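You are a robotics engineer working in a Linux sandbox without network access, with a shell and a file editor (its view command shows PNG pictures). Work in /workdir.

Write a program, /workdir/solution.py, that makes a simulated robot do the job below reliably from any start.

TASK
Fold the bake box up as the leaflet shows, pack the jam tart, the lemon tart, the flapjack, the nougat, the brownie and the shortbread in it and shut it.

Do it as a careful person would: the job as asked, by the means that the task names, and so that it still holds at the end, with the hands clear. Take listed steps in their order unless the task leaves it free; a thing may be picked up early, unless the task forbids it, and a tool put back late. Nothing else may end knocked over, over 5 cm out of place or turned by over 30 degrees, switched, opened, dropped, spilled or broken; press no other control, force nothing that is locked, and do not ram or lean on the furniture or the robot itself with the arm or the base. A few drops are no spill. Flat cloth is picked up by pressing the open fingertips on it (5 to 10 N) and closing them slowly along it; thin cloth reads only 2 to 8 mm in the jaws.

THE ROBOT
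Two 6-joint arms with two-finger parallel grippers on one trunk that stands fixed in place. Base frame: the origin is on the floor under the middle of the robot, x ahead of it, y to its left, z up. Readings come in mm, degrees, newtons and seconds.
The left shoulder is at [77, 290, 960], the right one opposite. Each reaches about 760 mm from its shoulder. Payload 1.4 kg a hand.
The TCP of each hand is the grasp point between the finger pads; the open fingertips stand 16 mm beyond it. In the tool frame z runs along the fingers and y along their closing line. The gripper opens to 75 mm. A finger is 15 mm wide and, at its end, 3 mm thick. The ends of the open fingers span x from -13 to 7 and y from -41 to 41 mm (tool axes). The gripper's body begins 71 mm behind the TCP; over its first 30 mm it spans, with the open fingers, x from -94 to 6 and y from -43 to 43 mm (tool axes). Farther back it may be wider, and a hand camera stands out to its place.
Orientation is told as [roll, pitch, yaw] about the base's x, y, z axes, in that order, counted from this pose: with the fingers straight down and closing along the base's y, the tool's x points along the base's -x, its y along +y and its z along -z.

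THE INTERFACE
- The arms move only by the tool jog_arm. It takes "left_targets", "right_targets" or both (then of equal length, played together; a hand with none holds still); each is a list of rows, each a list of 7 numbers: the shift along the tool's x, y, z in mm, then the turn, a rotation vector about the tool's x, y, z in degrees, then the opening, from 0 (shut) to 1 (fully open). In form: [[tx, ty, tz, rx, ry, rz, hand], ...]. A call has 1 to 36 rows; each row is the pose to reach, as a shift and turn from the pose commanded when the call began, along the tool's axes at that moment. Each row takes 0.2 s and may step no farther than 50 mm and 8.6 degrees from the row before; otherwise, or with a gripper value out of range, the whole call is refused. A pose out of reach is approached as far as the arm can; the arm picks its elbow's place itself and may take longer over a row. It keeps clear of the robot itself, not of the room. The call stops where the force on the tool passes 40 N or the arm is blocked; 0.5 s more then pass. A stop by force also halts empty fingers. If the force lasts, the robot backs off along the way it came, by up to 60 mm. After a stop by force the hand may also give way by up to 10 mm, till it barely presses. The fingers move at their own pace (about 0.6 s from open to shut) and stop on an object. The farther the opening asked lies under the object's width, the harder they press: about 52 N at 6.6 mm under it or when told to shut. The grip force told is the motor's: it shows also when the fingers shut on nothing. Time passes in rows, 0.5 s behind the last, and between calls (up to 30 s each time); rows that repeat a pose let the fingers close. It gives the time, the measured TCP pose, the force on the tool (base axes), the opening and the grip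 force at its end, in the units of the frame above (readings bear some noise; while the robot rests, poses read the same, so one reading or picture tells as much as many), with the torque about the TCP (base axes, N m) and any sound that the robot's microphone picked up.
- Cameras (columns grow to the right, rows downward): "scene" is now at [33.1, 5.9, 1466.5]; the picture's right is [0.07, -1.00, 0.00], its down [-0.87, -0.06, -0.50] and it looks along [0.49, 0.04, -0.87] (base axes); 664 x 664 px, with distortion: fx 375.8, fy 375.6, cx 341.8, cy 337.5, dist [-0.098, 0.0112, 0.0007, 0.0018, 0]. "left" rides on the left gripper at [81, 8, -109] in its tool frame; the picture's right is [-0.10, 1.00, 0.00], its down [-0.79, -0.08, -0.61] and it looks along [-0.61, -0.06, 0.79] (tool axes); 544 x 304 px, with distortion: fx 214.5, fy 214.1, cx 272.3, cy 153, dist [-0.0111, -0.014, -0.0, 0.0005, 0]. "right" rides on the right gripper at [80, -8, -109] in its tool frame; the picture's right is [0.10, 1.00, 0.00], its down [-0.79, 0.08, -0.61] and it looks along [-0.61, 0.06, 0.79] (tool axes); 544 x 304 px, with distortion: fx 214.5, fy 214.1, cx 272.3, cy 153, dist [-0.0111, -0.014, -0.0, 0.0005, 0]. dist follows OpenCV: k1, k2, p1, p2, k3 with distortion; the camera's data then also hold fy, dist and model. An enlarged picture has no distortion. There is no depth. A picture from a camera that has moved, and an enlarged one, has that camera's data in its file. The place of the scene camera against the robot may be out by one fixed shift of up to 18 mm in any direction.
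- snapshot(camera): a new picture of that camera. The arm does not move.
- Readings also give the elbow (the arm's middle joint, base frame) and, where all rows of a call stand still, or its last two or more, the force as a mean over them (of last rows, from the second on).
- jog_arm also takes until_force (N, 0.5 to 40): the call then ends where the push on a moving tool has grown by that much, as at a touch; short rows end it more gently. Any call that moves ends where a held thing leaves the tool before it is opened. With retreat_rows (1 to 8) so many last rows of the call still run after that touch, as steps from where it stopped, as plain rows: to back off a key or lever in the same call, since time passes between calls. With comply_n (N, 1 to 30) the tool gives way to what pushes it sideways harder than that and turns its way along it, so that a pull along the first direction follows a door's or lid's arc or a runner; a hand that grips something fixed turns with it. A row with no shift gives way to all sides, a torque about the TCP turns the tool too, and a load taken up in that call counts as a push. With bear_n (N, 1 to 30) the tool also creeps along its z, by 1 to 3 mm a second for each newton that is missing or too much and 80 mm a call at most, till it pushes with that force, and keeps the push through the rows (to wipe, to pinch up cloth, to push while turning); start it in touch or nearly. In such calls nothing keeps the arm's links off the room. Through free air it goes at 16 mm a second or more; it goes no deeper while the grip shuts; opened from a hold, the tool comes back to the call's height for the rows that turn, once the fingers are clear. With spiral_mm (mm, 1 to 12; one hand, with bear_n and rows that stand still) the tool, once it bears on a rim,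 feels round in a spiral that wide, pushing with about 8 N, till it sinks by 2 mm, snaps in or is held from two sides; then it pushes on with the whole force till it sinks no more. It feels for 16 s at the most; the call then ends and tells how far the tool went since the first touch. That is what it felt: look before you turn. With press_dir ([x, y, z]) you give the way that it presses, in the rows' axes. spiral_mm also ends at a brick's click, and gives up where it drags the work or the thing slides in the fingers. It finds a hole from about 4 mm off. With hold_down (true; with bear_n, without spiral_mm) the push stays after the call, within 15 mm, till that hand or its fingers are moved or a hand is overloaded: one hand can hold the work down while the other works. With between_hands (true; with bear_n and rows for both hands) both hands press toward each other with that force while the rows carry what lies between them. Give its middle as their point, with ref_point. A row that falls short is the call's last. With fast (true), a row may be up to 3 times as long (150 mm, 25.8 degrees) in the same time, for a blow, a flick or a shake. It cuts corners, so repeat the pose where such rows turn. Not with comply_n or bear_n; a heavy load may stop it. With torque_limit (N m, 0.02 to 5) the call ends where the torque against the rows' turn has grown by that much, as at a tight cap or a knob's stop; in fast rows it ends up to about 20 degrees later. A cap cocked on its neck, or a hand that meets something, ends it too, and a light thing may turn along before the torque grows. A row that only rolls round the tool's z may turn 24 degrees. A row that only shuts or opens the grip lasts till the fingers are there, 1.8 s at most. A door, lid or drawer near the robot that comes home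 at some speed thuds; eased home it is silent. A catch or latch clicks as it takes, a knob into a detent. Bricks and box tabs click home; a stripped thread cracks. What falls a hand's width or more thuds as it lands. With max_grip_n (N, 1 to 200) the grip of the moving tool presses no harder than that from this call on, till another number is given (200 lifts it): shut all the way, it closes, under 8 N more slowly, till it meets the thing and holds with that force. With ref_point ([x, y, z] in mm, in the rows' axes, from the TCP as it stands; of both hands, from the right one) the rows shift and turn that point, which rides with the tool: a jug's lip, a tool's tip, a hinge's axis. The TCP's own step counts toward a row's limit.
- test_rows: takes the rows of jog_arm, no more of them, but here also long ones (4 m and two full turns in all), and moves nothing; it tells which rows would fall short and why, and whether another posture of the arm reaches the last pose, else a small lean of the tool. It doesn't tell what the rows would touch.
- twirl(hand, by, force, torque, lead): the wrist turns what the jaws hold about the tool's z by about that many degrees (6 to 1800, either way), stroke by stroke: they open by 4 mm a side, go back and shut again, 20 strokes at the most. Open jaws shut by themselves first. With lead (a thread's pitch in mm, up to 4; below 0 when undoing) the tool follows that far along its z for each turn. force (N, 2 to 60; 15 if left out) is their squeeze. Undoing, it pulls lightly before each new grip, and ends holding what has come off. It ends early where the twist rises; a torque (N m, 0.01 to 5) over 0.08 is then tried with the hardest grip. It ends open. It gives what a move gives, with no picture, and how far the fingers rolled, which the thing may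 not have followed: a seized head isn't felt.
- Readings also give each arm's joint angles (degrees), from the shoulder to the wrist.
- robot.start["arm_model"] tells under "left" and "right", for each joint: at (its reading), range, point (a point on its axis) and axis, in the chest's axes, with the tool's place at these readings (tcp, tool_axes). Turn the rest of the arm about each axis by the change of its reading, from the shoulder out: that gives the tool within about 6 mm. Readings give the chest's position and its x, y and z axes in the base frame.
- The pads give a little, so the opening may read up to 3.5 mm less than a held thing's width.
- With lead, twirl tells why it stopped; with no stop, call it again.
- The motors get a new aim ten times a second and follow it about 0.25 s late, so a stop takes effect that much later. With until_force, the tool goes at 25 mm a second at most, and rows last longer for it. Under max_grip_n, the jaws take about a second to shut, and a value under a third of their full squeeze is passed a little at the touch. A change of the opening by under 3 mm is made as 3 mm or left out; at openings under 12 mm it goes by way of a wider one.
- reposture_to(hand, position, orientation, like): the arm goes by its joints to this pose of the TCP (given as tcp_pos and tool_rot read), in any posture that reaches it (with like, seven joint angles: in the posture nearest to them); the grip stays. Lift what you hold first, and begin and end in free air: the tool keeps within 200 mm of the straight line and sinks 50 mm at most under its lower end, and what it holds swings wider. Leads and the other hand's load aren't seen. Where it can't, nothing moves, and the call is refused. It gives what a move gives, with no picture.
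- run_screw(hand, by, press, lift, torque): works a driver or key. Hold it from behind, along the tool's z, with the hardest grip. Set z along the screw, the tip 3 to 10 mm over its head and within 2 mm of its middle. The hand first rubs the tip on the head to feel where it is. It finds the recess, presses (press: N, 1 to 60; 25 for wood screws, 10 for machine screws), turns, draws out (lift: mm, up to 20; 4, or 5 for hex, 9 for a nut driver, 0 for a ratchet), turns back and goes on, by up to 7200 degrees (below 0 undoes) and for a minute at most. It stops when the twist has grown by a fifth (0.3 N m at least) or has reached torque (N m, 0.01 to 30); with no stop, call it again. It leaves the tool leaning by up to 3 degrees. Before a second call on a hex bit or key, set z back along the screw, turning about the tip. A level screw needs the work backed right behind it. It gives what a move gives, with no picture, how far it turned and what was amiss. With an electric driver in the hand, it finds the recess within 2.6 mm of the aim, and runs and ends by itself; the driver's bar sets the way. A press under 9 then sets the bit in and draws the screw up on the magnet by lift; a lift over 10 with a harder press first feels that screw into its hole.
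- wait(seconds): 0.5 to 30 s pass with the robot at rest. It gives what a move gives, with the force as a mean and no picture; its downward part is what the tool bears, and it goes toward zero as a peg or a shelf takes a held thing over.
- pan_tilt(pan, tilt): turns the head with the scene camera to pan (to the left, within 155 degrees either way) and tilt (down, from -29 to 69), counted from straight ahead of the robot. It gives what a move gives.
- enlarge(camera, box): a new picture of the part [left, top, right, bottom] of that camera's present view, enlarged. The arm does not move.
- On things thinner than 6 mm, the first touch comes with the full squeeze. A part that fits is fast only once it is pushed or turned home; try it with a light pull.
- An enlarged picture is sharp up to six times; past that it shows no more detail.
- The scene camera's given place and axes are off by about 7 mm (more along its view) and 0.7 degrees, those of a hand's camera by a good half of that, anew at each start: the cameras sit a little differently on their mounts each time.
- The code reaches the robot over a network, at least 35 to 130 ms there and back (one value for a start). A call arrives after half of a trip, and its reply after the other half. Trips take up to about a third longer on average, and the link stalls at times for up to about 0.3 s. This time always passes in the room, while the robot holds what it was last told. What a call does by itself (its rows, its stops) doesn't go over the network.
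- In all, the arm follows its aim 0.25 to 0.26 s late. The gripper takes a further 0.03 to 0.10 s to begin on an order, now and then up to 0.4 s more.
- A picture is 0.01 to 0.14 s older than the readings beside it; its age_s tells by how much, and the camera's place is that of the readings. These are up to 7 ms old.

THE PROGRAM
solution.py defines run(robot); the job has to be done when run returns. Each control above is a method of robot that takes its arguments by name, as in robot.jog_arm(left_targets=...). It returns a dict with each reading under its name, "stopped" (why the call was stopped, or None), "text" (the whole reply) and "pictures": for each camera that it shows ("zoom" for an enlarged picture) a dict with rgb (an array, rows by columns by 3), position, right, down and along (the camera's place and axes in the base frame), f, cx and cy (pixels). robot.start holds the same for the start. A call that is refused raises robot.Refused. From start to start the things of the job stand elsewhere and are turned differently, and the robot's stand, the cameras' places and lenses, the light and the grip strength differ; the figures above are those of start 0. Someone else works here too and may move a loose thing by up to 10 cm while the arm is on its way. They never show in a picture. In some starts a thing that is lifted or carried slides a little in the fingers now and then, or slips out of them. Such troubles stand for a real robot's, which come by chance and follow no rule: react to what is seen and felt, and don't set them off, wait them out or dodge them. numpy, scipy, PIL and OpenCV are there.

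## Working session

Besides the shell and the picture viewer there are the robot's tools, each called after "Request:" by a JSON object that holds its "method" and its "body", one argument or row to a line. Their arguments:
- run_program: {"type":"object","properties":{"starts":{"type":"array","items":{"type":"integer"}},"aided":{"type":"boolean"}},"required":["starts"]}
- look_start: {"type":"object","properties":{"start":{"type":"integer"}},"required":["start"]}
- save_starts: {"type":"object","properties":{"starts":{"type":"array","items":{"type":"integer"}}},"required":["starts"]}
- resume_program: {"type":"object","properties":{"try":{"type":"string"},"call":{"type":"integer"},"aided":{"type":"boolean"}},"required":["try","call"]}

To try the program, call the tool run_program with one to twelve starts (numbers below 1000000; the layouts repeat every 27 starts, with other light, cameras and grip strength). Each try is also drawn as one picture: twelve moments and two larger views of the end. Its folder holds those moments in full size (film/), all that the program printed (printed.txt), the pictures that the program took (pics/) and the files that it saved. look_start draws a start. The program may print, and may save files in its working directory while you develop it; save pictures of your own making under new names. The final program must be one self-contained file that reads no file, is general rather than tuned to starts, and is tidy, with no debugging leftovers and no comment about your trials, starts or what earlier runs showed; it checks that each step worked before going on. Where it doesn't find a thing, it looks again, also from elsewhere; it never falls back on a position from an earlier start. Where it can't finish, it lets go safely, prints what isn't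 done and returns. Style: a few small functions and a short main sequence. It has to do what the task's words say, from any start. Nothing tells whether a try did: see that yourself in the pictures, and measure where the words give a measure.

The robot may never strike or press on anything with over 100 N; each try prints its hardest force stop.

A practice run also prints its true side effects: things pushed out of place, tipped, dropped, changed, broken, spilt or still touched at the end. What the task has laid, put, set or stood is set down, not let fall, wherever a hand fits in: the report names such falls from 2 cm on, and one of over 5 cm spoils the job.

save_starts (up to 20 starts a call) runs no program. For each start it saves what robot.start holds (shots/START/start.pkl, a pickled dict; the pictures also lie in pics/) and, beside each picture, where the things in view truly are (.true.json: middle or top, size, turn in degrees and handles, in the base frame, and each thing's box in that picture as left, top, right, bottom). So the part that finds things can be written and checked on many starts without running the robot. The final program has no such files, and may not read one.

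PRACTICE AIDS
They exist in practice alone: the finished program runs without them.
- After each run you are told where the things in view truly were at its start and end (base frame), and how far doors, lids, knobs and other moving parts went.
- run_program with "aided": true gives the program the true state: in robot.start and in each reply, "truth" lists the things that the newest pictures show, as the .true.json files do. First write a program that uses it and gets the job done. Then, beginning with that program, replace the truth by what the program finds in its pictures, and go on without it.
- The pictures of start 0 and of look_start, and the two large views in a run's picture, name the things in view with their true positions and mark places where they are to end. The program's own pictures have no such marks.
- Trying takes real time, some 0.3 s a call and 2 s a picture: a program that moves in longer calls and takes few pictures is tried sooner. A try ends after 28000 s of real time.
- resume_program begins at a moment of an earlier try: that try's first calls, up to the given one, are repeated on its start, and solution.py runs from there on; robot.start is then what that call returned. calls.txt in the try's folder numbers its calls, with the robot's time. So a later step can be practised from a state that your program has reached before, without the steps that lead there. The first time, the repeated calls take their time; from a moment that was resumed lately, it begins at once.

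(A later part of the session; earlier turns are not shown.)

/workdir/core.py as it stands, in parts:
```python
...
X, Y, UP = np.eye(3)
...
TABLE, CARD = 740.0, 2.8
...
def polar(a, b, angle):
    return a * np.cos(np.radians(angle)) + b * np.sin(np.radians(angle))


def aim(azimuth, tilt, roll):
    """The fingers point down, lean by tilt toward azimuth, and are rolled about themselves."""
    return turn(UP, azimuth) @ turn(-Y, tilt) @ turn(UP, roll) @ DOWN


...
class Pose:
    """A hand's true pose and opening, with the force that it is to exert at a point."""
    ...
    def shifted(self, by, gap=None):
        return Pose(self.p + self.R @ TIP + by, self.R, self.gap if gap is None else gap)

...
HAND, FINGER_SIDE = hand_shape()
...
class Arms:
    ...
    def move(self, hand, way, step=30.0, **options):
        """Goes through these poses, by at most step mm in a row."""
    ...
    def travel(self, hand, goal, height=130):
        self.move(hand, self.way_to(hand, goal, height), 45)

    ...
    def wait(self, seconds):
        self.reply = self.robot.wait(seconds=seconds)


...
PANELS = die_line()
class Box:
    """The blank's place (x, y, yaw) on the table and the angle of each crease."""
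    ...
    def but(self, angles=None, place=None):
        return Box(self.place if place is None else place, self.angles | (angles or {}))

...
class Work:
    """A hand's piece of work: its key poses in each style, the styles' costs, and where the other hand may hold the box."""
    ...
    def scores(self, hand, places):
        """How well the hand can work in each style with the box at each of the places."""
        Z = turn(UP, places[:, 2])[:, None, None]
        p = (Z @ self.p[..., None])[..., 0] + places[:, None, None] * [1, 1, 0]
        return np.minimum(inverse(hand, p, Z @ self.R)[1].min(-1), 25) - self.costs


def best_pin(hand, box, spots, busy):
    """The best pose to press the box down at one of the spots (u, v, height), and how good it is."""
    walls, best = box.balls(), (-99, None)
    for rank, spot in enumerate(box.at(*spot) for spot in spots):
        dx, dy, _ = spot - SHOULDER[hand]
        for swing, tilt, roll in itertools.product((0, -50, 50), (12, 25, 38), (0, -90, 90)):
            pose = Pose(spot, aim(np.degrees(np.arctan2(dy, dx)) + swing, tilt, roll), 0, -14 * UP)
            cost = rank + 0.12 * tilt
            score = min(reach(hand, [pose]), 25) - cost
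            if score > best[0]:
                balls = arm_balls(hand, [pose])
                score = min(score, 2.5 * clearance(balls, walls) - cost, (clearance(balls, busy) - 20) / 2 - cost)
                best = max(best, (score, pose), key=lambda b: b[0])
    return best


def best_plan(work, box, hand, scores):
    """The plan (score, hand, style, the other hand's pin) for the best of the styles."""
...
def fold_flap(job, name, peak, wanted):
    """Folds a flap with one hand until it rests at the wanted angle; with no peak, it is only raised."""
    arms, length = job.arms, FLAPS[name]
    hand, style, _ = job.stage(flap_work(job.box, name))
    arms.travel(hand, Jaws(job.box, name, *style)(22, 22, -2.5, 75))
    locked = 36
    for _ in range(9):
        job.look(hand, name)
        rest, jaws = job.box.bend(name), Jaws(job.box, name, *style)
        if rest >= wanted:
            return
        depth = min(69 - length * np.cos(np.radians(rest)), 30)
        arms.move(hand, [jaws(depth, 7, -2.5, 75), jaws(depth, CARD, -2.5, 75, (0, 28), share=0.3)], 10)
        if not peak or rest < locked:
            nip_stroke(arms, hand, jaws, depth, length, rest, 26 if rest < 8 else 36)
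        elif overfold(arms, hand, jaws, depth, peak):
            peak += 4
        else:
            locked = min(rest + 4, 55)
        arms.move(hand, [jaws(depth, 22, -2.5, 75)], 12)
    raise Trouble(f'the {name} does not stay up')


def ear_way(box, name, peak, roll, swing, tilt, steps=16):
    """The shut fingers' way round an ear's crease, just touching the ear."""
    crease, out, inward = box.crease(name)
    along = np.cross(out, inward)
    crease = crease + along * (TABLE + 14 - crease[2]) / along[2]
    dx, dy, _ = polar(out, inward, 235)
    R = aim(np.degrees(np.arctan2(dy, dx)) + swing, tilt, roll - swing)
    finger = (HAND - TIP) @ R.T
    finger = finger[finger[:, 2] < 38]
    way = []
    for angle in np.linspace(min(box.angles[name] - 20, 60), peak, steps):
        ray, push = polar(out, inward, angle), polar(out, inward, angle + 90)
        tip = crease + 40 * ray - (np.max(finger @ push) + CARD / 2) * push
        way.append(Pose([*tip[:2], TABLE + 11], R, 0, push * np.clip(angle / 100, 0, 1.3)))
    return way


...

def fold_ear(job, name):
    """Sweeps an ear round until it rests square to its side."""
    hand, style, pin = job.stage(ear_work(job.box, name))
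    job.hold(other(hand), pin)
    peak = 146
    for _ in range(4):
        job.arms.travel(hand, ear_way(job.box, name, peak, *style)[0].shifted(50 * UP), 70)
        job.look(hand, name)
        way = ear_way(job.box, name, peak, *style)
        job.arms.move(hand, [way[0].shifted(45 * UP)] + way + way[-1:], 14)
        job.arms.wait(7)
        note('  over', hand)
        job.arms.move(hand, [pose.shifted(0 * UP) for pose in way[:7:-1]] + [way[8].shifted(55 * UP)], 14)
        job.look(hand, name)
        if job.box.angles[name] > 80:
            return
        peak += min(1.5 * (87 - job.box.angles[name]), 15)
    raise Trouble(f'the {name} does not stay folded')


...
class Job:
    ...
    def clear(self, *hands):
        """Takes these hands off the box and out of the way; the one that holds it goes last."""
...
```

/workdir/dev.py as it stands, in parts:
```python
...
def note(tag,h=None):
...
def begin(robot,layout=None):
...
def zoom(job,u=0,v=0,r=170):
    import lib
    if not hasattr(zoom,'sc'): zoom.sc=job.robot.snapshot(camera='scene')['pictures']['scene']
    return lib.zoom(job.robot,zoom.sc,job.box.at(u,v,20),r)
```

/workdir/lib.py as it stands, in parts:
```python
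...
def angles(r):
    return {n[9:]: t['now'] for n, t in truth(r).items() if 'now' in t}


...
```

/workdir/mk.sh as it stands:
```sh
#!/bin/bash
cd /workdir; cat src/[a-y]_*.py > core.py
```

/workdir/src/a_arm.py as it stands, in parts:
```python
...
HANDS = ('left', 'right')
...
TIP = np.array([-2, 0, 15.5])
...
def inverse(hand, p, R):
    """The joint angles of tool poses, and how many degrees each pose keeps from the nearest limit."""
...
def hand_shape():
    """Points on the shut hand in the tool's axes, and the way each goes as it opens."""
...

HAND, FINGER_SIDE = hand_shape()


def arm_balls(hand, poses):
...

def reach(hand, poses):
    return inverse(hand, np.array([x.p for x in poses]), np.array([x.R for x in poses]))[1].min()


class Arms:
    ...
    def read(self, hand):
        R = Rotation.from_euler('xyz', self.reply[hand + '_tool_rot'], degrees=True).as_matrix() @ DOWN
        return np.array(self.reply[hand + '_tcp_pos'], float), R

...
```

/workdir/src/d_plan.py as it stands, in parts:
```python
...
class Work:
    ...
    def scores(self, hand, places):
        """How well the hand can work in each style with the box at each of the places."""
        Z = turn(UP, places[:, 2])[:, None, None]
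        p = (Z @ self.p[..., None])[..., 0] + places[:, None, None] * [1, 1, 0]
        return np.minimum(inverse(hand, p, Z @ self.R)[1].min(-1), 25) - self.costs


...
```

```bash
cd /workdir; cat dev.py solution.py; cat my/t1.py my/draw.py; ls runs my shots | head -120
```

```text
import core
from core import *
import pickle,os
np.set_printoptions(precision=1, suppress=True, linewidth=200)
ZERO={18:{'left':[-0.6,0.6,-0.6,0.7,0.8,4.5],'right':[0.75,-0.9,1.65,-2.4,-0.75,0.35]},2:{'left':[0,2.2,-1.3,1.9,2,.1],'right':[-.8,1.5,-.8,.7,1.7,.4]}}
def truth(r): return {t['name']: t for t in r.get('truth', [])}
def tangles(r): return {n[9:]: t['now'] for n, t in truth(r).items() if 'now' in t}
SHORT={n:''.join(w[0] for w in n.split()).upper() for n in PANELS}; SHORT['lid']='LID'
class D: job=None; last={}; place=None; n=0
def note(tag,h=None):
    A=D.job.arms; an=tangles(A.reply); t=truth(A.reply)
    ch=' '.join('%s %.0f'%(SHORT[n],a) for n,a in an.items() if abs(a-D.last.get(n,0))>1.5)
    D.last.update({n:a for n,a in an.items() if abs(a-D.last.get(n,0))>1.5})
    pl=''
    if 'bake box' in t:
        b=t['bake box']; p=np.array([*b['centre'][:2],b['yaw'],b['tilt']])
        if D.place is None or np.abs(p-D.place).max()>1.5: D.place=p; pl=str(p.astype(int))
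    snd=[l for l in A.reply['text'].split('\n') if 'sound' in l or 'hear' in l or 'click' in l]
    print('%3.0f'%A.reply['time_s'],tag,ch,pl,'' if h is None else 'g %.1f f %.0f'%(A.gap(h),A.reply[h+'_finger_force']),*snd,flush=True)
core.note=note
def true_box(job,r):
    t=truth(r); b=t.get('bake box')
    job.box=job.box.but(tangles(r),[*b['centre'][:2],b['yaw']] if b else None)
def true_look(job,hand=None,*names):
    r=job.robot.snapshot(camera=hand or 'scene'); true_box(job,job.arms.reply); true_box(job,r)
    pickle.dump(dict(hand=hand,names=names,reply={k:v for k,v in job.arms.reply.items() if k!='pictures'},pic={k:v for k,v in r['pictures'][hand or 'scene'].items()},place=job.box.place,angles=job.box.angles),open('look%03d.pkl'%D.n,'wb')); D.n+=1
    note('  look')
def begin(robot,layout=None):
    if 'left_tcp_pos' not in robot.start: robot.start=robot.wait(seconds=.5)
    job=D.job=Job(robot); job.box=Box([0,0,0]); true_box(job,robot.start)
    if layout is None: layout=18 if job.box.place[2]<-60 else 2
    job.arms.zero={h:np.array(ZERO[layout][h]) for h in HANDS}
    tray,edge={18:((346,-129,179),195),2:((414,-180,-143),245)}[layout]
    def floor(p):
        d=np.abs((p-tray[:2])@turn(UP,tray[2])[:2,:2])-[85,120]
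        return np.minimum(np.minimum(np.linalg.norm(np.maximum(d,0),axis=-1)-25,p[...,0]-edge+10),720-p[...,0])
    job.floor=floor; Job.look=true_look
    return job
def zoom(job,u=0,v=0,r=170):
    import lib
    if not hasattr(zoom,'sc'): zoom.sc=job.robot.snapshot(camera='scene')['pictures']['scene']
    return lib.zoom(job.robot,zoom.sc,job.box.at(u,v,20),r)
import sys,re; sys.path.insert(0,'/workdir')
from dev import *
def probe(A,h,way):
    p0,R0,_=A.told[h]; rows=[]
    for w in way:
        p,R,g=A.command(h,w); rows.append([*map(float,R0.T@(p-p0)),*map(float,spin_of(R0.T@R)),g/75])
    return A.robot.test_rows(**{h+'_targets':rows})['text']
def run(robot):
    job=begin(robot,18); A=job.arms; A.zero={h:np.zeros(6) for h in HANDS}; A.park(*HANDS)
    first=True
    for z,az,tilt,roll in ((750,60,0,0),(750,60,0,90),(750,60,0,-90),(750,0,25,0),(750,0,25,90),(800,60,0,0),(850,60,0,0),(880,60,0,0),(750,60,35,0)):
        way=[Pose((330,0,900),aim(az,tilt,roll),0)]+[Pose((x,0,z),aim(az,tilt,roll),0) for x in range(330,100,-10)]
        t=probe(A,'right',way)
        if first: print(t[-500:]); first=False
        m=re.search(r'row (\d+): ([^;]*)',t)
        if m:
            w=way[int(m[1])-1]; H=w.hull(); i=H[:,0].argmin(); print(z,az,tilt,roll,m[2],w.point,'hull min',H[i],[H[np.abs(H[:,2]-k)<20,0].min().round() for k in range(780,980,40) if (np.abs(H[:,2]-k)<20).any()],round(reach('right',[w])))
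        else: print(z,az,tilt,roll,t[-100:])
    for r in (0,90):
        pin=Pose((400,100,800),aim(-30,10,r),0); A.travel('left',pin); B=arm_balls('left',[pin])
        for az,tilt,roll in ((45,0,0),(45,0,90),(45,0,-90),(70,30,0),(70,30,90)):
            way=[Pose((400,-200,900),aim(az,tilt,roll),75)]+[Pose((400,y,800),aim(az,tilt,roll),75) for y in range(-200,100,10)]
            m=re.search(r'row (\d+): ([^;]*)',probe(A,'right',way))
            if m: w=way[int(m[1])-1]; print(r,az,tilt,roll,m[2],w.point,round(clearance(arm_balls('right',[w]),B)))
            else: print('none')
from draw import *
import pickle,glob,time
from dev import ZERO
M={(18,'left'):[6.1,-.1,-4,.2,-.5,0],(18,'right'):[-11.3,-.9,6.5,-.2,.2,0],(2,'left'):[-.4,2.3,.3,.2,.4,0]}
ims=[]
for s in (2,18):
    for f in sorted(glob.glob(f'/workdir/runs/025_start{s}/look*.pkl'))[1:]:
        d=pickle.load(open(f,'rb')); h=d['hand']; pic=d['pic']
        class Rb: start=d['reply']
        A=Arms(Rb); A.zero={k:np.array(ZERO[s][k]) for k in HANDS}
        p0,R0=A.read(h); P=A.pose(h); m=np.array(M[s,h])
        ax=np.array([pic[k] for k in('right','down','along')])
        v=View(pic,P.p+P.R@(R0.T@(pic['position']-p0)+m[:3]),ax@R0@spun(m[3:]).T@P.R.T)
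        v.blank_out(arm_parts(h,P)[:3]+arm_parts(other(h),A.pose(other(h))))
        box=Box(d['place'],d['angles']); t=time.time()
        b=search_place(v,box,18,6,3); v2,b2=refine(v,b,P.point,[10,10,4,0,0,2,.7,.7,0],[n for n in d['names']])
        R,tt=b2.frame('base'); loc=R.T@(P.point-tt); R,tt=box.frame('base'); err=R@loc+tt-P.point
        print(s,f[-7:-4],'search',b.place-box.place,'tip err',err,'z %.1f'%((v2.eye-v.eye)[2]),'yaw %.1f'%(b2.place[2]-box.place[2]),[round(b2.angles[n]-box.angles[n]) for n in d['names']],'agree %.2f t %.1f'%(agreement(v2,b2),time.time()-t))
        ims.append(drawn(v2,b2))
sheet(ims[:1]+ims[5:9]+ims[9::2],3)
import sys; sys.path.insert(0,'/workdir')
from core import *
np.set_printoptions(precision=1, suppress=True, linewidth=200)
def drawn(view,box,k=1,names=PANELS):
    im=view.picture['rgb'][...,::-1].copy(); im[np.isnan(view.white)]//=2
    im=cv2.resize(im,None,fx=k,fy=k,interpolation=cv2.INTER_CUBIC); B=Borders(view,box,names); d=B.find(view,1.5)[1]
    for q,g in zip(B.pixels,d):
        if np.isfinite(g): cv2.circle(im,tuple(int(round(v)) for v in (q+.5)*k-.5),1,(0,200,0) if g>.04 else (0,0,255),-1)
    return im
def sheet(ims,c,f='/workdir/my/v.jpg'):
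    ims=ims+[ims[0]*0]*(-len(ims)%c); cv2.imwrite(f,np.vstack([np.hstack(ims[i:i+c]) for i in range(0,len(ims),c)]),[cv2.IMWRITE_JPEG_QUALITY,90])
my:
cal.pkl
cal1.py
cal2.py
cal3.py
draw.py
exp_fold.py
feas.py
kin.py
m0.jpg
m1.jpg
m2.jpg
ov.py
rect.png
rect.py
src_v1
t1.py
tips.py
top.py
v.jpg
v1.jpg

runs:
003_start0
004_start0
005_start18
006_start18
007_start18
008_start18
009_start18
010_start18
011_start18
012_start18
013_start18
014_start18
015_start18
016_start18
016_start2
016_start45
017_start18
018_start18
019_start18
020_start18
021_start18
022_start18
023_start18
024_start18
025_start18
025_start2
026_start18
027_start18

shots:
0
1
10
11
12
13
14
15
16
17
18
19
2
20
21
22
23
24
25
26
27
28
29
3
4
5
6
7
8
9
```

View /workdir/start0/pics/000_scene.png

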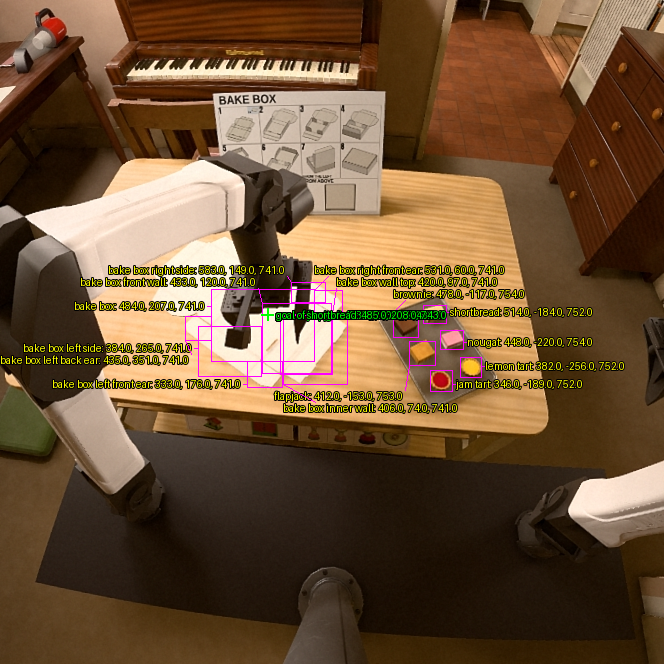

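```bash
cd /workdir; cat my/cal2.py; sed -n 1,200p vis.py; ls runs/016_start18 runs/016_start18/pics | head -60; ls shots/0 shots/0/pics; cat shots/0/pics/000_scene.true.json | head -c 3000
```

```text
import sys; sys.path.insert(0,'/workdir')
from vis import *
import pickle
out=pickle.load(open('my/cal.pkl','rb'))
def grav(h,q):
    # rough gravity torque shape per joint: horizontal lever of the hand's mass
    p,R,J=fk(h,q); c=p-R@np.array([30,0,110.]); 
    Jc=J[:3]+np.cross(J[3:].T,c-p).T
    return -Jc[2]/100
def campose(d,x,model):
    h=d['h']; q=ik(h,d['p'],d['R'])[0]; dq=x[:6].copy()
    if 'g' in model: dq+=x[12:18]*grav(h,q)
    if 'b' in model: dq+=x[18:24]*np.sign(d['dir'])
    if 's' in model: dq+=x[24:30]*q/100
    p,R,_=fk(h,q+dq); pic=d['pic']; Rm=Rot.from_rotvec(np.radians(x[9:12])).as_matrix()
    return {**pic,'position':p+R@(d['R'].T@(pic['position']-d['p'])+x[6:9]),**{k:R@Rm@d['R'].T@pic[k] for k in ('right','down','along')}},p,R
for s in out:
  for h in HANDS:
    D=[d for d in out[s] if d['h']==h]; prev=ik(h,np.array(PARK[h][0],float),PARK[h][1])[0]
    for d in D: q=ik(h,*d['cmd'])[0]; d['dir']=q-prev; prev=q
    D=[d for d in D if np.median(np.abs(d['res']))<.4 and len(d['P'])>55]
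    for model in ('',):
        def f(x):
            r=[np.sum((project(campose(d,x,model)[0],d['P'])-d['e'])*d['n'],1)*3/np.sqrt(len(d['P'])) for d in D]
            return np.r_[np.concatenate(r),x[:6]/5,x[6:9]/5,x[9:12]/.5,x[12:]/2]
        x=least_squares(f,np.zeros(30),loss='soft_l1').x
        E=[];Rr=[]
        for d in D:
            c,p,R=campose(d,x,model); t=moved(d['pic'],d['x'])
            Mt=np.array([t[k] for k in ('right','down','along')]).T; Mc=np.array([c[k] for k in ('right','down','along')]).T
            tip=p+R@TIP; E.append(t['position']+Mt@Mc.T@(tip-c['position'])-tip); Rr.append(rotvec(Mt@Mc.T))
        print(s,h[0],len(D),'%-3s'%model,'dq',x[:6],'mount',x[6:9],x[9:12],'rms tip',np.sqrt(np.mean(np.square(E),0)),'rot',np.sqrt(np.mean(np.square(Rr),0)),x[12:18] if 'g' in model else '',x[18:24] if 'b' in model else '')
from lib import *
from scipy.ndimage import map_coordinates, gaussian_filter
from scipy.optimize import least_squares
def inside(poly, q):
    poly = np.asarray(poly, float); a, b = poly, np.roll(poly, -1, 0)
    x, y = q[..., :1], q[..., 1:]
    cross = ((a[:, 1] > y) != (b[:, 1] > y)) & (x < a[:, 0] + (y - a[:, 1]) * (b[:, 0] - a[:, 0]) / (b[:, 1] - a[:, 1] + 1e-9))
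    return cross.sum(-1) % 2 == 1
def outline(step=6):
    P, N = [], []
    for n, (_, _, _, poly) in PANELS.items():
        poly = np.array(poly, float); nxt = np.roll(poly, -1, 0)
        sign = np.sign(np.sum(poly[:, 0] * nxt[:, 1] - poly[:, 1] * nxt[:, 0]))
        for a, b in zip(poly, nxt):
            L = np.linalg.norm(b - a); k = int(L / step)
            for t in (np.arange(k) + .5) / max(k, 1):
                P.append(a + t * (b - a)); N.append(sign * np.array([b[1] - a[1], a[0] - b[0]]) / L)
    P, N = np.array(P), np.array(N)
    free = ~np.any([inside(p[3], P + d * N) for p in PANELS.values() for d in (1, 4, 8)], 0)
    return P[free], N[free]
def white(rgb):
    f = gaussian_filter(rgb.astype(float), (.7, .7, 0))
    return (f[..., 2] + 5) / (f[..., 0] + 45)
def moved(pic, x):
    R = Rot.from_rotvec(np.radians(x[3:6])).as_matrix()
    return {**pic, 'position': pic['position'] + x[:3], **{k: R @ pic[k] for k in ('right', 'down', 'along')}}
def normals(pic, P, N):
    q = project(pic, P); t = project(pic, P + np.cross(UP, N)) - q; n = t[:, ::-1] * [1, -1]
    n /= np.linalg.norm(n, axis=1)[:, None]
    return q, n * np.sign(np.sum(n * (project(pic, P + N) - q), 1))[:, None]
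def sample(im, q): return map_coordinates(im, [q[..., 1], q[..., 0]], order=1, cval=np.nan)
def snap(W, q, n, reach):
    t = np.arange(-reach - 2, reach + 2.1, .5)
    prof = sample(W, q[:, None] + t[:, None] * n[:, None])
    g = np.nan_to_num(prof[:, :-4] - prof[:, 4:]); t = t[2:-2]
    k = np.clip((g * np.exp(-.5 * (t / reach) ** 2)).argmax(1), 1, len(t) - 2); i = np.arange(len(q))
    k = np.clip(k + np.array([g[i, k - 1], g[i, k], g[i, k + 1]]).argmax(0) - 1, 1, len(t) - 2)
    a, b, c = g[i, k - 1], g[i, k], g[i, k + 1]
    d = t[k] + .5 * np.clip(.5 * (a - c) / np.minimum(a - 2 * b + c, -1e-6), -1, 1)
    return q + d[:, None] * n, b * np.isfinite(prof).all(1)
def hand_mask(pic, p, R, gap):
    m = np.zeros(pic['rgb'].shape[:2], 'u1')
    for s in (-1, 1):
        F = np.array([(x, s * (gap / 2 + y), z) for x, y, z in ((7, 0, 16), (-9, 0, 16), (7, 4, 16), (7, 0, -60), (7, 27, -52), (-50, 0, -40), (7, 20, -75))])
        cv2.fillConvexPoly(m, cv2.convexHull(project(pic, F @ R.T + p).astype('i4')), 1)
    m[int(.72 * len(m)):, 110:-110] = 1
    return cv2.dilate(m, np.ones((15, 15))) > 0
def fit_cam(pic, box, mask=None, coarse=True):
    W = white(pic['rgb'])
    if mask is not None: W[mask] = np.nan
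    P, N = outline(); R = rz(box.pose[2])
    P = np.c_[P, np.full(len(P), 2.8)] @ R.T + [*box.pose[:2], TABLE]; N = np.c_[N, np.zeros(len(N))] @ R.T
    d = P - pic['position']; ok = d @ pic['along'] > .5 * np.linalg.norm(d, axis=1); P, N = P[ok], N[ok]
    x = np.zeros(6)
    if coarse:
        G = [gaussian_filter(np.nan_to_num(-g), 2.5) for g in np.gradient(W)[::-1]]; best = -1
        for a in np.arange(-8, 8.1, 1):
            for b in np.arange(-8, 8.1, 1):
                for c in (-6, -4, -2, 0, 2, 4, 6):
                    y = np.r_[0, 0, 0, a * pic['right'] + b * pic['down'] + c * pic['along']]
                    q, n = normals(moved(pic, y), P[::2], N[::2])
                    s = np.nansum(np.clip(sample(G[0], q) * n[:, 0] + sample(G[1], q) * n[:, 1], -.03, .03))
                    if s > best: best, x = s, y
    for reach in (10, 7, 4, 3, 2):
        q, n = normals(moved(pic, x), P, N); e, g = snap(W, q, n, reach); k = g > .05
        f = lambda x: np.r_[np.sum((project(moved(pic, x), P[k]) - e[k]) * n[k], 1), x[:3] / 30, x[3:] / 10]
        r = least_squares(f, x, loss='cauchy', f_scale=reach / 4); x = r.x
    return x, r, P[k], e[k], n[k]
runs/016_start18:
calls.txt
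film
film.png
log.pkl
pics
printed.txt
solution.py

runs/016_start18/pics:
000_left.json
000_left.png
000_right.json
000_right.png
000_scene.json
000_scene.png
003_scene.json
003_scene.png
004_zoom.json
004_zoom.png
006_left.json
006_left.png
009_left.json
009_left.png
011_left.json
011_left.png
014_left.json
014_left.png
016_left.json
016_left.png
019_left.json
019_left.png
021_left.json
021_left.png
023_left.json
023_left.png
026_left.json
026_left.png
028_left.json
028_left.png
030_left.json
030_left.png
033_left.json
033_left.png
035_left.json
035_left.png
037_left.json
037_left.png
042_right.json
042_right.png
044_right.json
044_right.png
046_right.json
046_right.png
049_right.json
049_right.png
051_right.json
051_right.png
053_right.json
053_right.png
shots/0:
pics
start.pkl

shots/0/pics:
000_left.json
000_left.png
000_left.true.json
000_right.json
000_right.png
000_right.true.json
000_scene.json
000_scene.png
000_scene.true.json
{"time_s": 0.0, "things": [{"name": "bake box", "centre": [484.0, 207.0, 741.0], "size": [183.0, 153.0, 3.0], "yaw": -30.0, "tilt": 0, "foot_top_z": [740.0, 743.0], "box": [211, 289, 314, 361]}, {"name": "jam tart", "centre": [346.0, -189.0, 752.0], "size": [42.0, 41.0, 17.0], "yaw": -56.0, "tilt": 0, "foot_top_z": [744.0, 761.0], "box": [430, 370, 452, 391]}, {"name": "bake box inside", "top": [485.0, 208.0, 743.0], "size": [156.0, 116.0], "yaw": -30.0}, {"name": "lemon tart", "centre": [382.0, -256.0, 752.0], "size": [42.0, 41.0, 17.0], "yaw": -68.0, "tilt": 0, "foot_top_z": [744.0, 761.0], "box": [460, 357, 481, 377]}, {"name": "flapjack", "centre": [412.0, -153.0, 753.0], "size": [42.0, 36.0, 18.0], "yaw": -57.0, "tilt": 0, "foot_top_z": [744.0, 762.0], "box": [409, 341, 435, 365]}, {"name": "nougat", "centre": [448.0, -220.0, 754.0],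 "size": [40.0, 30.0, 20.0], "yaw": -64.0, "tilt": 0, "foot_top_z": [744.0, 764.0], "box": [440, 330, 463, 349]}, {"name": "brownie", "centre": [478.0, -117.0, 754.0], "size": [38.0, 38.0, 20.0], "yaw": -53.0, "tilt": 0, "foot_top_z": [744.0, 764.0], "box": [393, 312, 418, 337]}, {"name": "shortbread", "centre": [514.0, -184.0, 752.0], "size": [44.0, 28.0, 17.0], "yaw": -66.0, "tilt": 0, "foot_top_z": [744.0, 761.0], "box": [423, 305, 446, 323]}, {"name": "bake box left front ear", "centre": [333.0, 176.0, 741.0], "handles": [[330.0, 152.0, 741.0]], "moves": "turns", "axis": [-0.86, 0.5, 0.0], "pivot": [347.0, 202.0, 741.0], "now": -0.0, "shut_open": [90.0, 0.0], "box": [247, 361, 282, 387]}, {"name": "bake box inner wall", "centre": [406.0, 74.0, 741.0], "handles": [[399.0, 61.0, 741.0]], "moves": "turns", "axis": [-0.86, 0.5, 0.0], "pivot": [418.0, 94.0, 741.0], "now": 0.0, "shut_open": [90.0, 0.0], "box": [283, 315, 347, 384]}, {"name": "bake box wall top", "centre": [420.0, 97.0, 741.0], "moves": "turns", "axis": [-0.86, 0.5, 0.0], "pivot": [421.0, 100.0, 741.0], "now": -0.0, "shut_open": [90.0, 0.0], "box": [280, 314, 332, 374]}, {"name": "bake box front wall", "centre": [433.0, 120.0, 741.0], "moves": "turns", "axis": [-0.86, 0.5, 0.0], "pivot": [445.0, 141.0, 741.0], "now": -0.0, "shut_open": [90.0, 0.0], "box": [262, 303, 331, 373]}, {"name": "bake box left side", "centre": [384.0, 265.0, 741.0], "moves": "turns", "axis": [0.5, 0.86, 0.0], "pivot": [405.0, 253.0, 741.0], "now": 0.0, "shut_open": [90.0, 0.0], "box": [198, 326, 261, 376]}, {"name": "bake box right front ear", "centre": [531.0, 60.0, 741.0], "handles": [[516.0, 43.0, 741.0]], "moves": "turns", "axis": [-0.86, 0.5, 0.0], "pivot": [547.0, 85.0, 741.0], "now": -0.0, "shut_open": [90.0, 0.0], "box": [314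, 290, 342, 314]}, {"name": "bake box left back ear", "centre": [435.0, 351.0, 741.0], "handles": [[453.0, 363.0, 741.0]], "moves": "turns", "axis": [0.86, -0.5, 0.0], "pivot": [421.0, 328.0, 741.0], "now": 0.0, "shut_open": [90.0, 0.0], "box": [185, 316, 211, 340]}, {"name": "bake box right side", "centre": [583.0, 149.0, 741.0], "moves": "turns
```

```bash
cd /workdir; python - <<'E'
import re
s=open('src/a_arm.py').read()
s=s.replace('''def reach(hand, poses):
    return inverse(hand, np.array([x.p for x in poses]), np.array([x.R for x in poses]))[1].min()
''','''def leeway(hand, p, R):
    """How far tool poses keep from the joints' limits and from the board that the arms stand on."""
    x, z = (R[..., k, :] @ CORNERS.T + p[..., k, None] for k in (0, 2))
    return np.minimum(inverse(hand, p, R)[1], 0.8 * np.maximum(x - 182, z - 888).min(-1))


def reach(hand, poses):
    return leeway(hand, np.array([x.p for x in poses]), np.array([x.R for x in poses])).min()
''')
s=s.replace('''HAND, FINGER_SIDE = hand_shape()
''','''HAND, FINGER_SIDE = hand_shape()
CORNERS = np.array([*itertools.product((-94, 6), (-55, 55), (-72, -100)), *itertools.product([105], (-22, 22), (-101, -135)), TIP])
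''')
open('src/a_arm.py','w').write(s)
s=open('src/d_plan.py').read()
s=s.replace("np.minimum(inverse(hand, p, Z @ self.R)[1].min(-1), 25)","np.minimum(leeway(hand, p, Z @ self.R).min(-1), 25)")
open('src/d_plan.py','w').write(s)
E
./mk.sh; cat > solution.py <<'E'
import sys; sys.path.insert(0,'/workdir')
from dev import *
def run(robot):
    job=begin(robot,18); A=job.arms
    job.look(None)
    try:
        for n in ('left front ear','right front ear','left back ear','right back ear'):
            note(n); fold_ear(job,n)
        job.clear(*HANDS); zoom(job)
        note('top'); fold_flap(job,'wall top',158,85)
        note('front'); fold_flap(job,'front wall',None,26)
    except Trouble as e: print(e)
    job.clear(*HANDS); zoom(job)
E
tail -5 runs/025_start18/calls.txt; sed -n 60,70p runs/025_start18/calls.txt | cut -c1-200
```

```text
72 192.6 s jog_arm
73 194.6 s jog_arm
74 198.2 s jog_arm
75 198.3 s snapshot
76 198.4 s enlarge
60 158.7 s jog_arm
61 158.8 s snapshot
62 162.7 s jog_arm
63 165.9 s jog_arm
64 168.2 s jog_arm
65 168.2 s snapshot
66 172.4 s jog_arm
67 176.1 s jog_arm
68 178.3 s jog_arm
69 184.5 s jog_arm
70 184.6 s snapshot
```

Request:
{"method": "resume_program", "body": {
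  "try": "025_start18",
  "call": 65,
  "aided": true
}}

```text
start 18: the program ran to its end; ended at 290 s after 40 calls; force stops 0; side effects: none; picture: runs/028_start18/film.png
truly, at the start (base frame, mm): bake box middle [405.0, 189.0, 741.0], turned -89.0 degrees; jam tart middle [385.0, -54.0, 752.0], turned -176.0 degrees; bake box inside top [407.0, 189.0, 743.0], turned -89.0 degrees; lemon tart middle [309.0, -53.0, 752.0], turned 172.0 degrees; flapjack middle [384.0, -129.0, 753.0], turned -177.0 degrees; nougat middle [308.0, -128.0, 754.0], turned 176.0 degrees; brownie middle [383.0, -204.0, 754.0], turned -173.0 degrees; shortbread middle [307.0, -203.0, 752.0], turned 174.0 degrees; baking tray middle [346.0, -129.0, 744.0], turned 179.0 degrees; bake box right front ear middle [304.0, 72.0, 741.0], turned to -0.0 degrees (shut 90.0, open 0.0); bake box front wall middle [305.0, 187.0, 741.0], turned to -0.0 degrees (shut 90.0, open 0.0); bake box right side middle [407.0, 73.0, 741.0], turned to 0.0 degrees (shut 90.0, open 0.0); bake box wall top middle [278.0, 186.0, 741.0], turned to -0.0 degrees (shut 90.0, open 0.0); bake box inner wall middle [251.0, 186.0, 741.0], turned to 0.0 degrees (shut 90.0, open 0.0); bake box right back ear middle [507.0, 75.0, 741.0], turned to 0.0 degrees (shut 90.0, open 0.0); bake box left front ear middle [300.0, 302.0, 741.0], turned to -0.0 degrees (shut 90.0, open 0.0)
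truly, at the end (base frame, mm): bake box middle [430.0, 229.0, 742.0], turned 20.0 degrees; jam tart middle [385.0, -54.0, 752.0], turned -176.0 degrees; bake box inside top [429.0, 231.0, 743.0], turned 20.0 degrees; lemon tart middle [309.0, -53.0, 752.0], turned 172.0 degrees; flapjack middle [384.0, -129.0, 753.0], turned -177.0 degrees; nougat middle [308.0, -128.0, 754.0], turned 176.0 degrees; brownie middle [383.0, -204.0, 754.0], turned -173.0 degrees; shortbread middle [307.0, -203.0, 752.0], turned 174.0 degrees; bake box left lid wing middle [263.0, 379.0, 742.0], turned to 0.1 degrees (shut 90.0, open 0.0); bake box lid flap middle [331.0, 497.0, 742.0], turned to 0.0 degrees (shut 90.0, open 0.0); bake box lid middle [362.0, 412.0, 741.0], turned to 0.0 degrees (shut 90.0, open 0.0); bake box left back ear middle [304.0, 289.0, 764.0], turned to -1.4 degrees (shut 90.0, open 0.0); bake box back wall middle [395.0, 323.0, 742.0], turned to 0.2 degrees (shut 90.0, open 0.0); bake box right lid wing middle [459.0, 451.0, 742.0], turned to 0.1 degrees (shut 90.0, open 0.0); bake box right back ear middle [485.0, 356.0, 764.0], turned to -1.2 degrees (shut 90.0, open 0.0); bake box left side middle [339.0, 196.0, 765.0], turned to 78.8 degrees (shut 90.0, open 0.0)
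truly, parts that move: bake box right front ear turns from 90 (shut) to 0 (open) degrees: -0 at the start, -2.3 to -0 on the way, -1.2 at the end; bake box front wall turns from 90 (shut) to 0 (open) degrees: -0 at the start, -7.2 to 0.3 on the way, -0.9 at the end; bake box right side turns from 90 (shut) to 0 (open) degrees: 0 at the start, 0 to 135.5 on the way, 80.1 at the end; bake box wall top turns from 90 (shut) to 0 (open) degrees: -0 at the start, -0 to 3.7 on the way, 1.3 at the end; bake box inner wall turns from 90 (shut) to 0 (open) degrees: 0 at the start, 0 to 1.7 on the way, 1.2 at the end; bake box right back ear turns from 90 (shut) to 0 (open) degrees: 0 at the start, -2.3 to 0.1 on the way, -1.2 at the end; bake box left front ear turns from 90 (shut) to 0 (open) degrees: -0 at the start, -0 to 30.8 on the way, 14 at the end; bake box left side turns from 90 (shut) to 0 (open) degrees: 0 at the start, 0 to 132.9 on the way, 78.8 at the end
168   look LS 79 RS 80 [393 210 -31   0] 
168 left front ear   
168 plan -9 -> 23 [array([390., 210.,  10.]), 'left', ('right side', 1, 15)]   
181   look   
188   slid RS 89 [400 205  10   1] g 2.8 f 9
191   look RS 80  
191 plan 23 right (-90, -60, 20)   
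208   look   
221   over LS 116 [405 208  11   0] g 0.0 f 41
224   look LFE 3 LS 79 [413 206  14   0] 
226   look   
238   over LS 107 [419 211  16   0] g 0.0 f 42
241   look LS 79 [428 209  19   0] 
244   look   
256   over LS 113 [425 222  19   0] g 0.0 f 42
259   look LFE 7 LS 79 [440 219  24   0] 
262   look   
275   over LFE 31 BW 2 WT 4 FW -7 IW 2 [423 231  18   2] g 0.0 f 42
278   look LFE 14 WT 1 FW -1 [430 230  20   0] 
the left front ear does not stay folded
```

View /workdir/runs/028_start18/film.png

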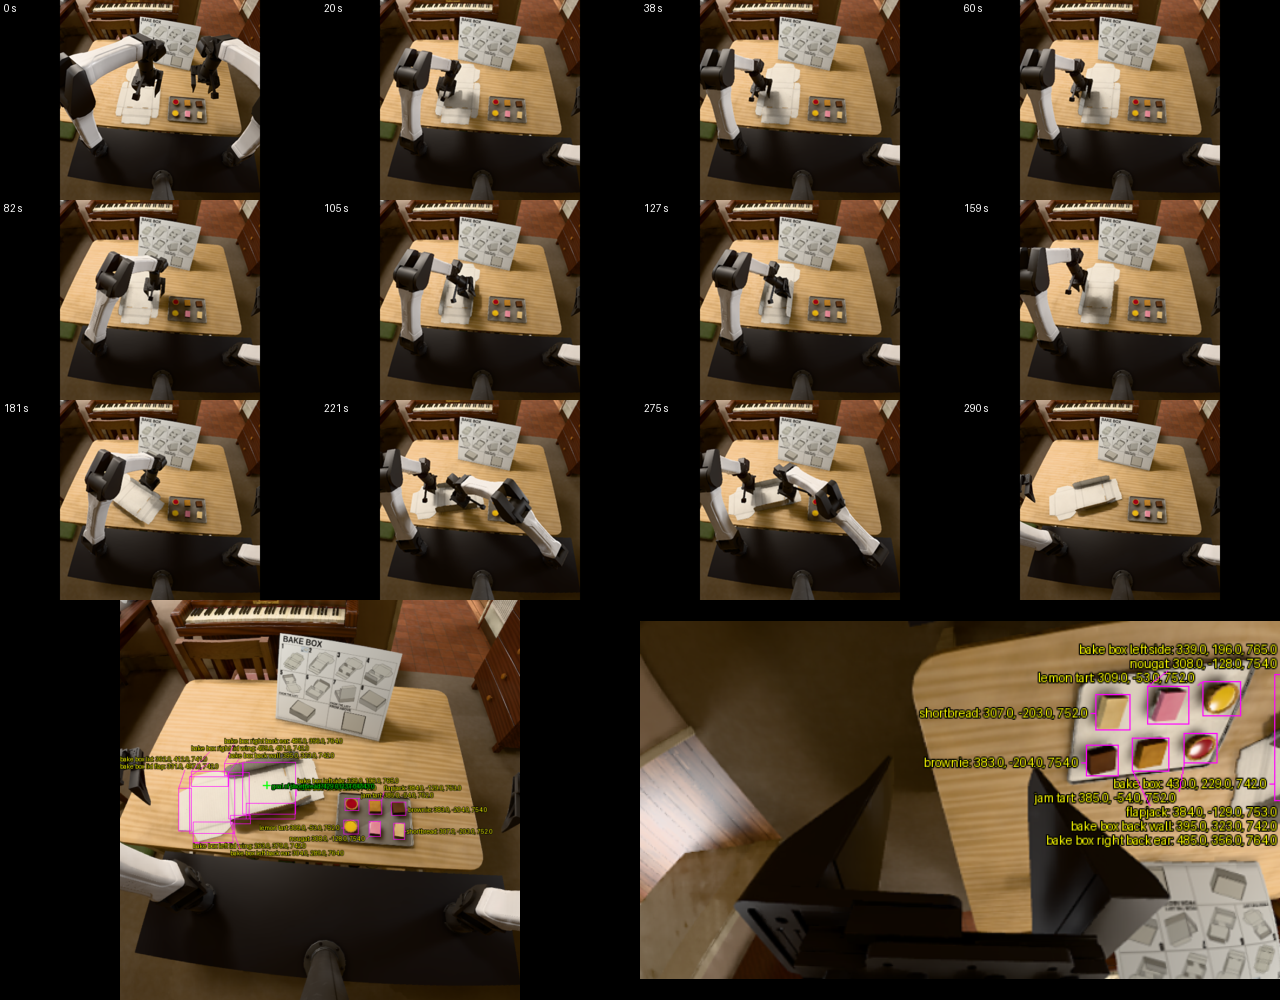

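```bash
cd /workdir; ls runs/028_start18/pics runs/028_start18/film runs/028_start18/*.pkl
```

```text
runs/028_start18/look000.pkl
runs/028_start18/look001.pkl
runs/028_start18/look002.pkl
runs/028_start18/look003.pkl
runs/028_start18/look004.pkl
runs/028_start18/look005.pkl
runs/028_start18/look006.pkl
runs/028_start18/look007.pkl
runs/028_start18/look008.pkl
runs/028_start18/look009.pkl
runs/028_start18/look010.pkl

runs/028_start18/film:
00_0s.png
01_20s.png
02_38s.png
03_60s.png
04_82s.png
05_105s.png
06_127s.png
07_159s.png
08_181s.png
09_221s.png
10_275s.png
11_290s.png

runs/028_start18/pics:
088_left.json
088_left.png
089_scene.json
089_scene.png
093_left.json
093_left.png
098_left.json
098_left.png
104_right.json
104_right.png
109_right.json
109_right.png
111_right.json
111_right.png
116_right.json
116_right.png
118_right.json
118_right.png
123_right.json
123_right.png
125_right.json
125_right.png
130_right.json
130_right.png
135_scene.json
135_scene.png
136_zoom.json
136_zoom.png
```

```bash
cd /workdir; python - <<'E'
import cv2,numpy as np
a=[cv2.imread('runs/028_start18/film/'+f) for f in ('09_221s.png','10_275s.png')]
print(a[0].shape)
h,w=a[0].shape[:2]
c=[cv2.resize(x[int(.3*h):int(.68*h),int(.05*w):int(.62*w)],(640,427),interpolation=cv2.INTER_CUBIC) for x in a]
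b=[cv2.resize(cv2.imread('runs/028_start18/pics/'+f),(640,358)) for f in ('104_right.png','109_right.png')]
cv2.imwrite('my/v.jpg',np.vstack([np.hstack(c),np.hstack(b)]))
E
```

```text
(400, 640, 3)
```

View /workdir/my/v.jpg

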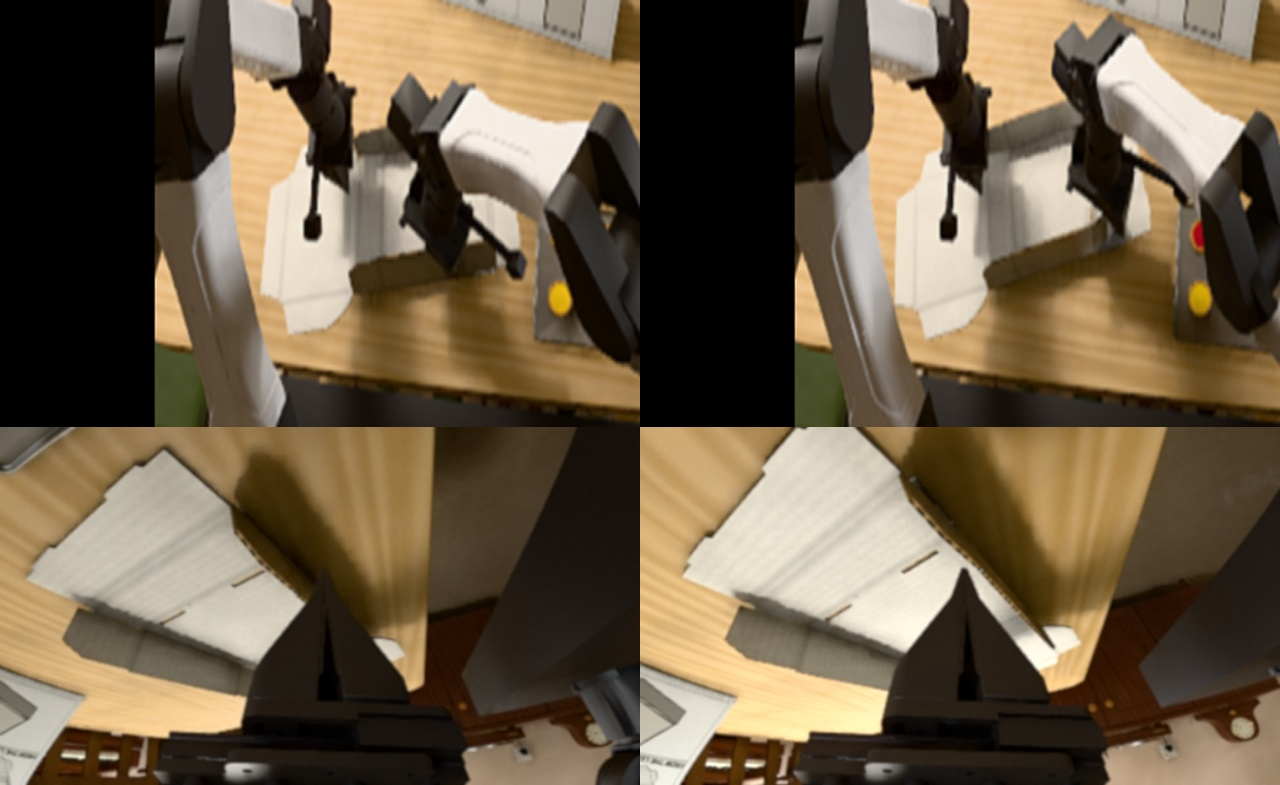

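```bash
cd /workdir; python - <<'E'
s=open('src/e_fold.py').read()
a=s.index('def ear_way'); b=s.index('def fold_ear')
s=s[:a]+'''def ear_pose(box, name, angle, face, spin, toward, tilt):
    """The shut fingers touch the ear, folded by this angle. Their flat face and their lean are told as angles of the ear."""
    def heading(a):
        return np.degrees(np.arctan2(*polar(out, inward, a)[1::-1]))
    crease, out, inward = box.crease(name)
    along = np.cross(out, inward)
    crease = crease + along * (TABLE + 14 - crease[2]) / along[2]
    R = aim(heading(toward), tilt, heading(face + spin * angle) + 180 - heading(toward))
    finger = (HAND - TIP) @ R.T
    ray, push = polar(out, inward, angle), polar(out, inward, angle + 90)
    tip = crease + 40 * ray - (np.max(finger[finger[:, 2] < 38] @ push) + CARD / 2) * push
    pose = Pose([*tip[:2], TABLE + 11], R, 0, push * np.clip(angle / 100, 0.01, 1.3))
    pose.overhang = np.max(finger[finger[:, 2] < 40] @ push) - np.max(finger[finger[:, 2] < 7] @ push)
    return pose


def ear_work(box, name):
    """Pushed high up, an ear tips its side over and jams on the floor, so the fingertips have to lead."""
    def keys(box, *style):
        return [ear_pose(box, name, angle, *style) for angle in (-15, 40, 148)]
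    styles = {style: 0.3 * keys(box, *style)[2].overhang + 0.1 * style[3] + 2 * style[1]
              for style in itertools.product(range(0, 211, 30), (0, 0.5), (70, 115, 160), (8, 20, 32))
              if max(ear_pose(box, name, angle, *style).overhang for angle in (5, 40)) < 0.5}
    pins = [(u, v, CARD) for v in (-100, 100, 145, -150, 0) for u in (-55, 55)] + [(u, 215, CARD) for u in (0, -100, 100)]
    return Work(box, keys, styles, [name, PANELS[name][0]], pins)


'''+s[b:]
a=s.index('    peak = 146'); b=s.index("        job.look(hand, name)\n        if job.box.angles[name] > 80")
s=s[:a]+'''    peak = 146
    for _ in range(4):
        start = min(job.box.angles[name] - 20, 60)
        job.arms.travel(hand, ear_pose(job.box, name, start, *style).shifted(50 * UP), 70)
        job.look(hand, name)
        way = [ear_pose(job.box, name, angle, *style) for angle in np.linspace(start, peak, 16)]
        job.arms.move(hand, [way[0].shifted(45 * UP)] + way[:6], 14)
        note('  mid', hand)
        job.arms.move(hand, way[6:] + way[-1:], 14)
        job.arms.wait(7)
        note('  over', hand)
        back = [ear_pose(job.box, name, angle, *style).shifted(0 * UP) for angle in np.linspace(peak, 65, 7)]
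        job.arms.move(hand, back + [back[-1].shifted(55 * UP)], 14)
'''+s[b:]
open('src/e_fold.py','w').write(s)
s=open('src/d_plan.py').read()
s=s.replace("cost = rank + 0.12 * tilt","cost = 0.3 * rank + 0.12 * tilt")
open('src/d_plan.py','w').write(s)
E
./mk.sh; cat > my/f2.py <<'E'
import sys; sys.path.insert(0,'/workdir')
from core import *
import time
b=Box([390,170,0],{'left side':79,'right side':79})
for n in ('left front ear','right front ear','left back ear','right back ear'):
    t=time.time(); w=ear_work(b,n); print(n,len(w.styles),'%.1f'%(time.time()-t))
    for pl in ((390,170,0),(390,170,-30),(390,210,-30),(430,150,-15),(350,150,-15),(390,170,-60),(390,170,-90)):
        B=b.but(place=pl); o=[]
        for h in HANDS:
            sc=w.scores(h,B.place[None])[0]; p=best_plan(w,B,h,sc); o.append('%s %3.0f/%3.0f %s'%(h[0],sc.max(),p[0],p[2]))
        print('  ',pl,*o)
E
time python my/f2.py
```

```text
left front ear 27 0.1
   (390, 170, 0) l -22/-22 (180, 0.5, 115, 32) r -31/-31 (90, 0, 160, 32)
   (390, 170, -30) l -56/-56 (120, 0.5, 70, 20) r -58/-58 (60, 0.5, 115, 20)
   (390, 210, -30) l -56/-56 (120, 0.5, 70, 20) r -58/-58 (60, 0.5, 115, 20)
   (430, 150, -15) l -19/-19 (120, 0.5, 70, 20) r -29/-29 (120, 0, 70, 20)
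   (350, 150, -15) l -74/-74 (120, 0.5, 115, 20) r -74/-74 (120, 0.5, 115, 20)
   (390, 170, -60) l -36/-36 (60, 0, 115, 20) r -62/-62 (120, 0.5, 115, 20)
   (390, 170, -90) l  10/ 10 (90, 0, 115, 20) r -154/-154 (90, 0.5, 160, 32)
right front ear 27 0.1
   (390, 170, 0) l -78/-78 (120, 0.5, 70, 20) r -57/-57 (90, 0.5, 160, 32)
   (390, 170, -30) l -53/-53 (60, 0.5, 115, 20) r  14/ 14 (90, 0, 160, 32)
   (390, 210, -30) l -28/-28 (90, 0.5, 160, 32) r  14/ 14 (90, 0, 160, 32)
   (430, 150, -15) l -116/-116 (120, 0.5, 70, 20) r  -9/ -9 (90, 0, 160, 32)
   (350, 150, -15) l -47/-47 (120, 0.5, 70, 20) r  14/ 14 (90, 0, 160, 32)
   (390, 170, -60) l  16/-13 (90, 0.5, 160, 32) r  12/ 12 (60, 0, 115, 20)
   (390, 170, -90) l  10/ -2 (90, 0, 115, 20) r -10/-10 (60, 0, 115, 20)
left back ear 27 0.1
   (390, 170, 0) l -22/-22 (180, 0.5, 115, 32) r -52/-52 (90, 0.5, 70, 32)
   (390, 170, -30) l  19/ 19 (180, 0.5, 115, 32) r -152/-152 (90, 0.5, 70, 32)
   (390, 210, -30) l  19/ 19 (180, 0.5, 115, 32) r -191/-191 (90, 0.5, 70, 32)
   (430, 150, -15) l  19/ 19 (180, 0.5, 115, 32) r -83/-83 (90, 0.5, 70, 32)
   (350, 150, -15) l -25/-25 (180, 0, 115, 32) r -67/-67 (90, 0.5, 70, 32)
   (390, 170, -60) l  19/ 19 (120, 0.5, 115, 20) r -250/-250 (120, 0.5, 70, 20)
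   (390, 170, -90) l  17/ 17 (120, 0.5, 70, 20) r -293/-293 (120, 0.5, 70, 20)
right back ear 27 0.1
   (390, 170, 0) l -17/-17 (90, 0.5, 160, 32) r -269/-269 (120, 0.5, 70, 20)
   (390, 170, -30) l -73/-73 (120, 0.5, 70, 20) r -188/-188 (90, 0.5, 70, 32)
   (390, 210, -30) l -64/-64 (120, 0.5, 70, 20) r -212/-212 (90, 0.5, 70, 32)
   (430, 150, -15) l -99/-99 (60, 0.5, 115, 20) r -257/-257 (120, 0.5, 70, 20)
   (350, 150, -15) l -20/-20 (60, 0.5, 115, 20) r -195/-195 (120, 0.5, 70, 20)
   (390, 170, -60) l -72/-72 (120, 0.5, 70, 20) r -73/-73 (90, 0.5, 70, 32)
   (390, 170, -90) l -31/-31 (120, 0.5, 70, 20) r  16/ 16 (150, 0.5, 70, 32)
real	0m2.642s
user	0m2.261s
sys	0m0.326s
```

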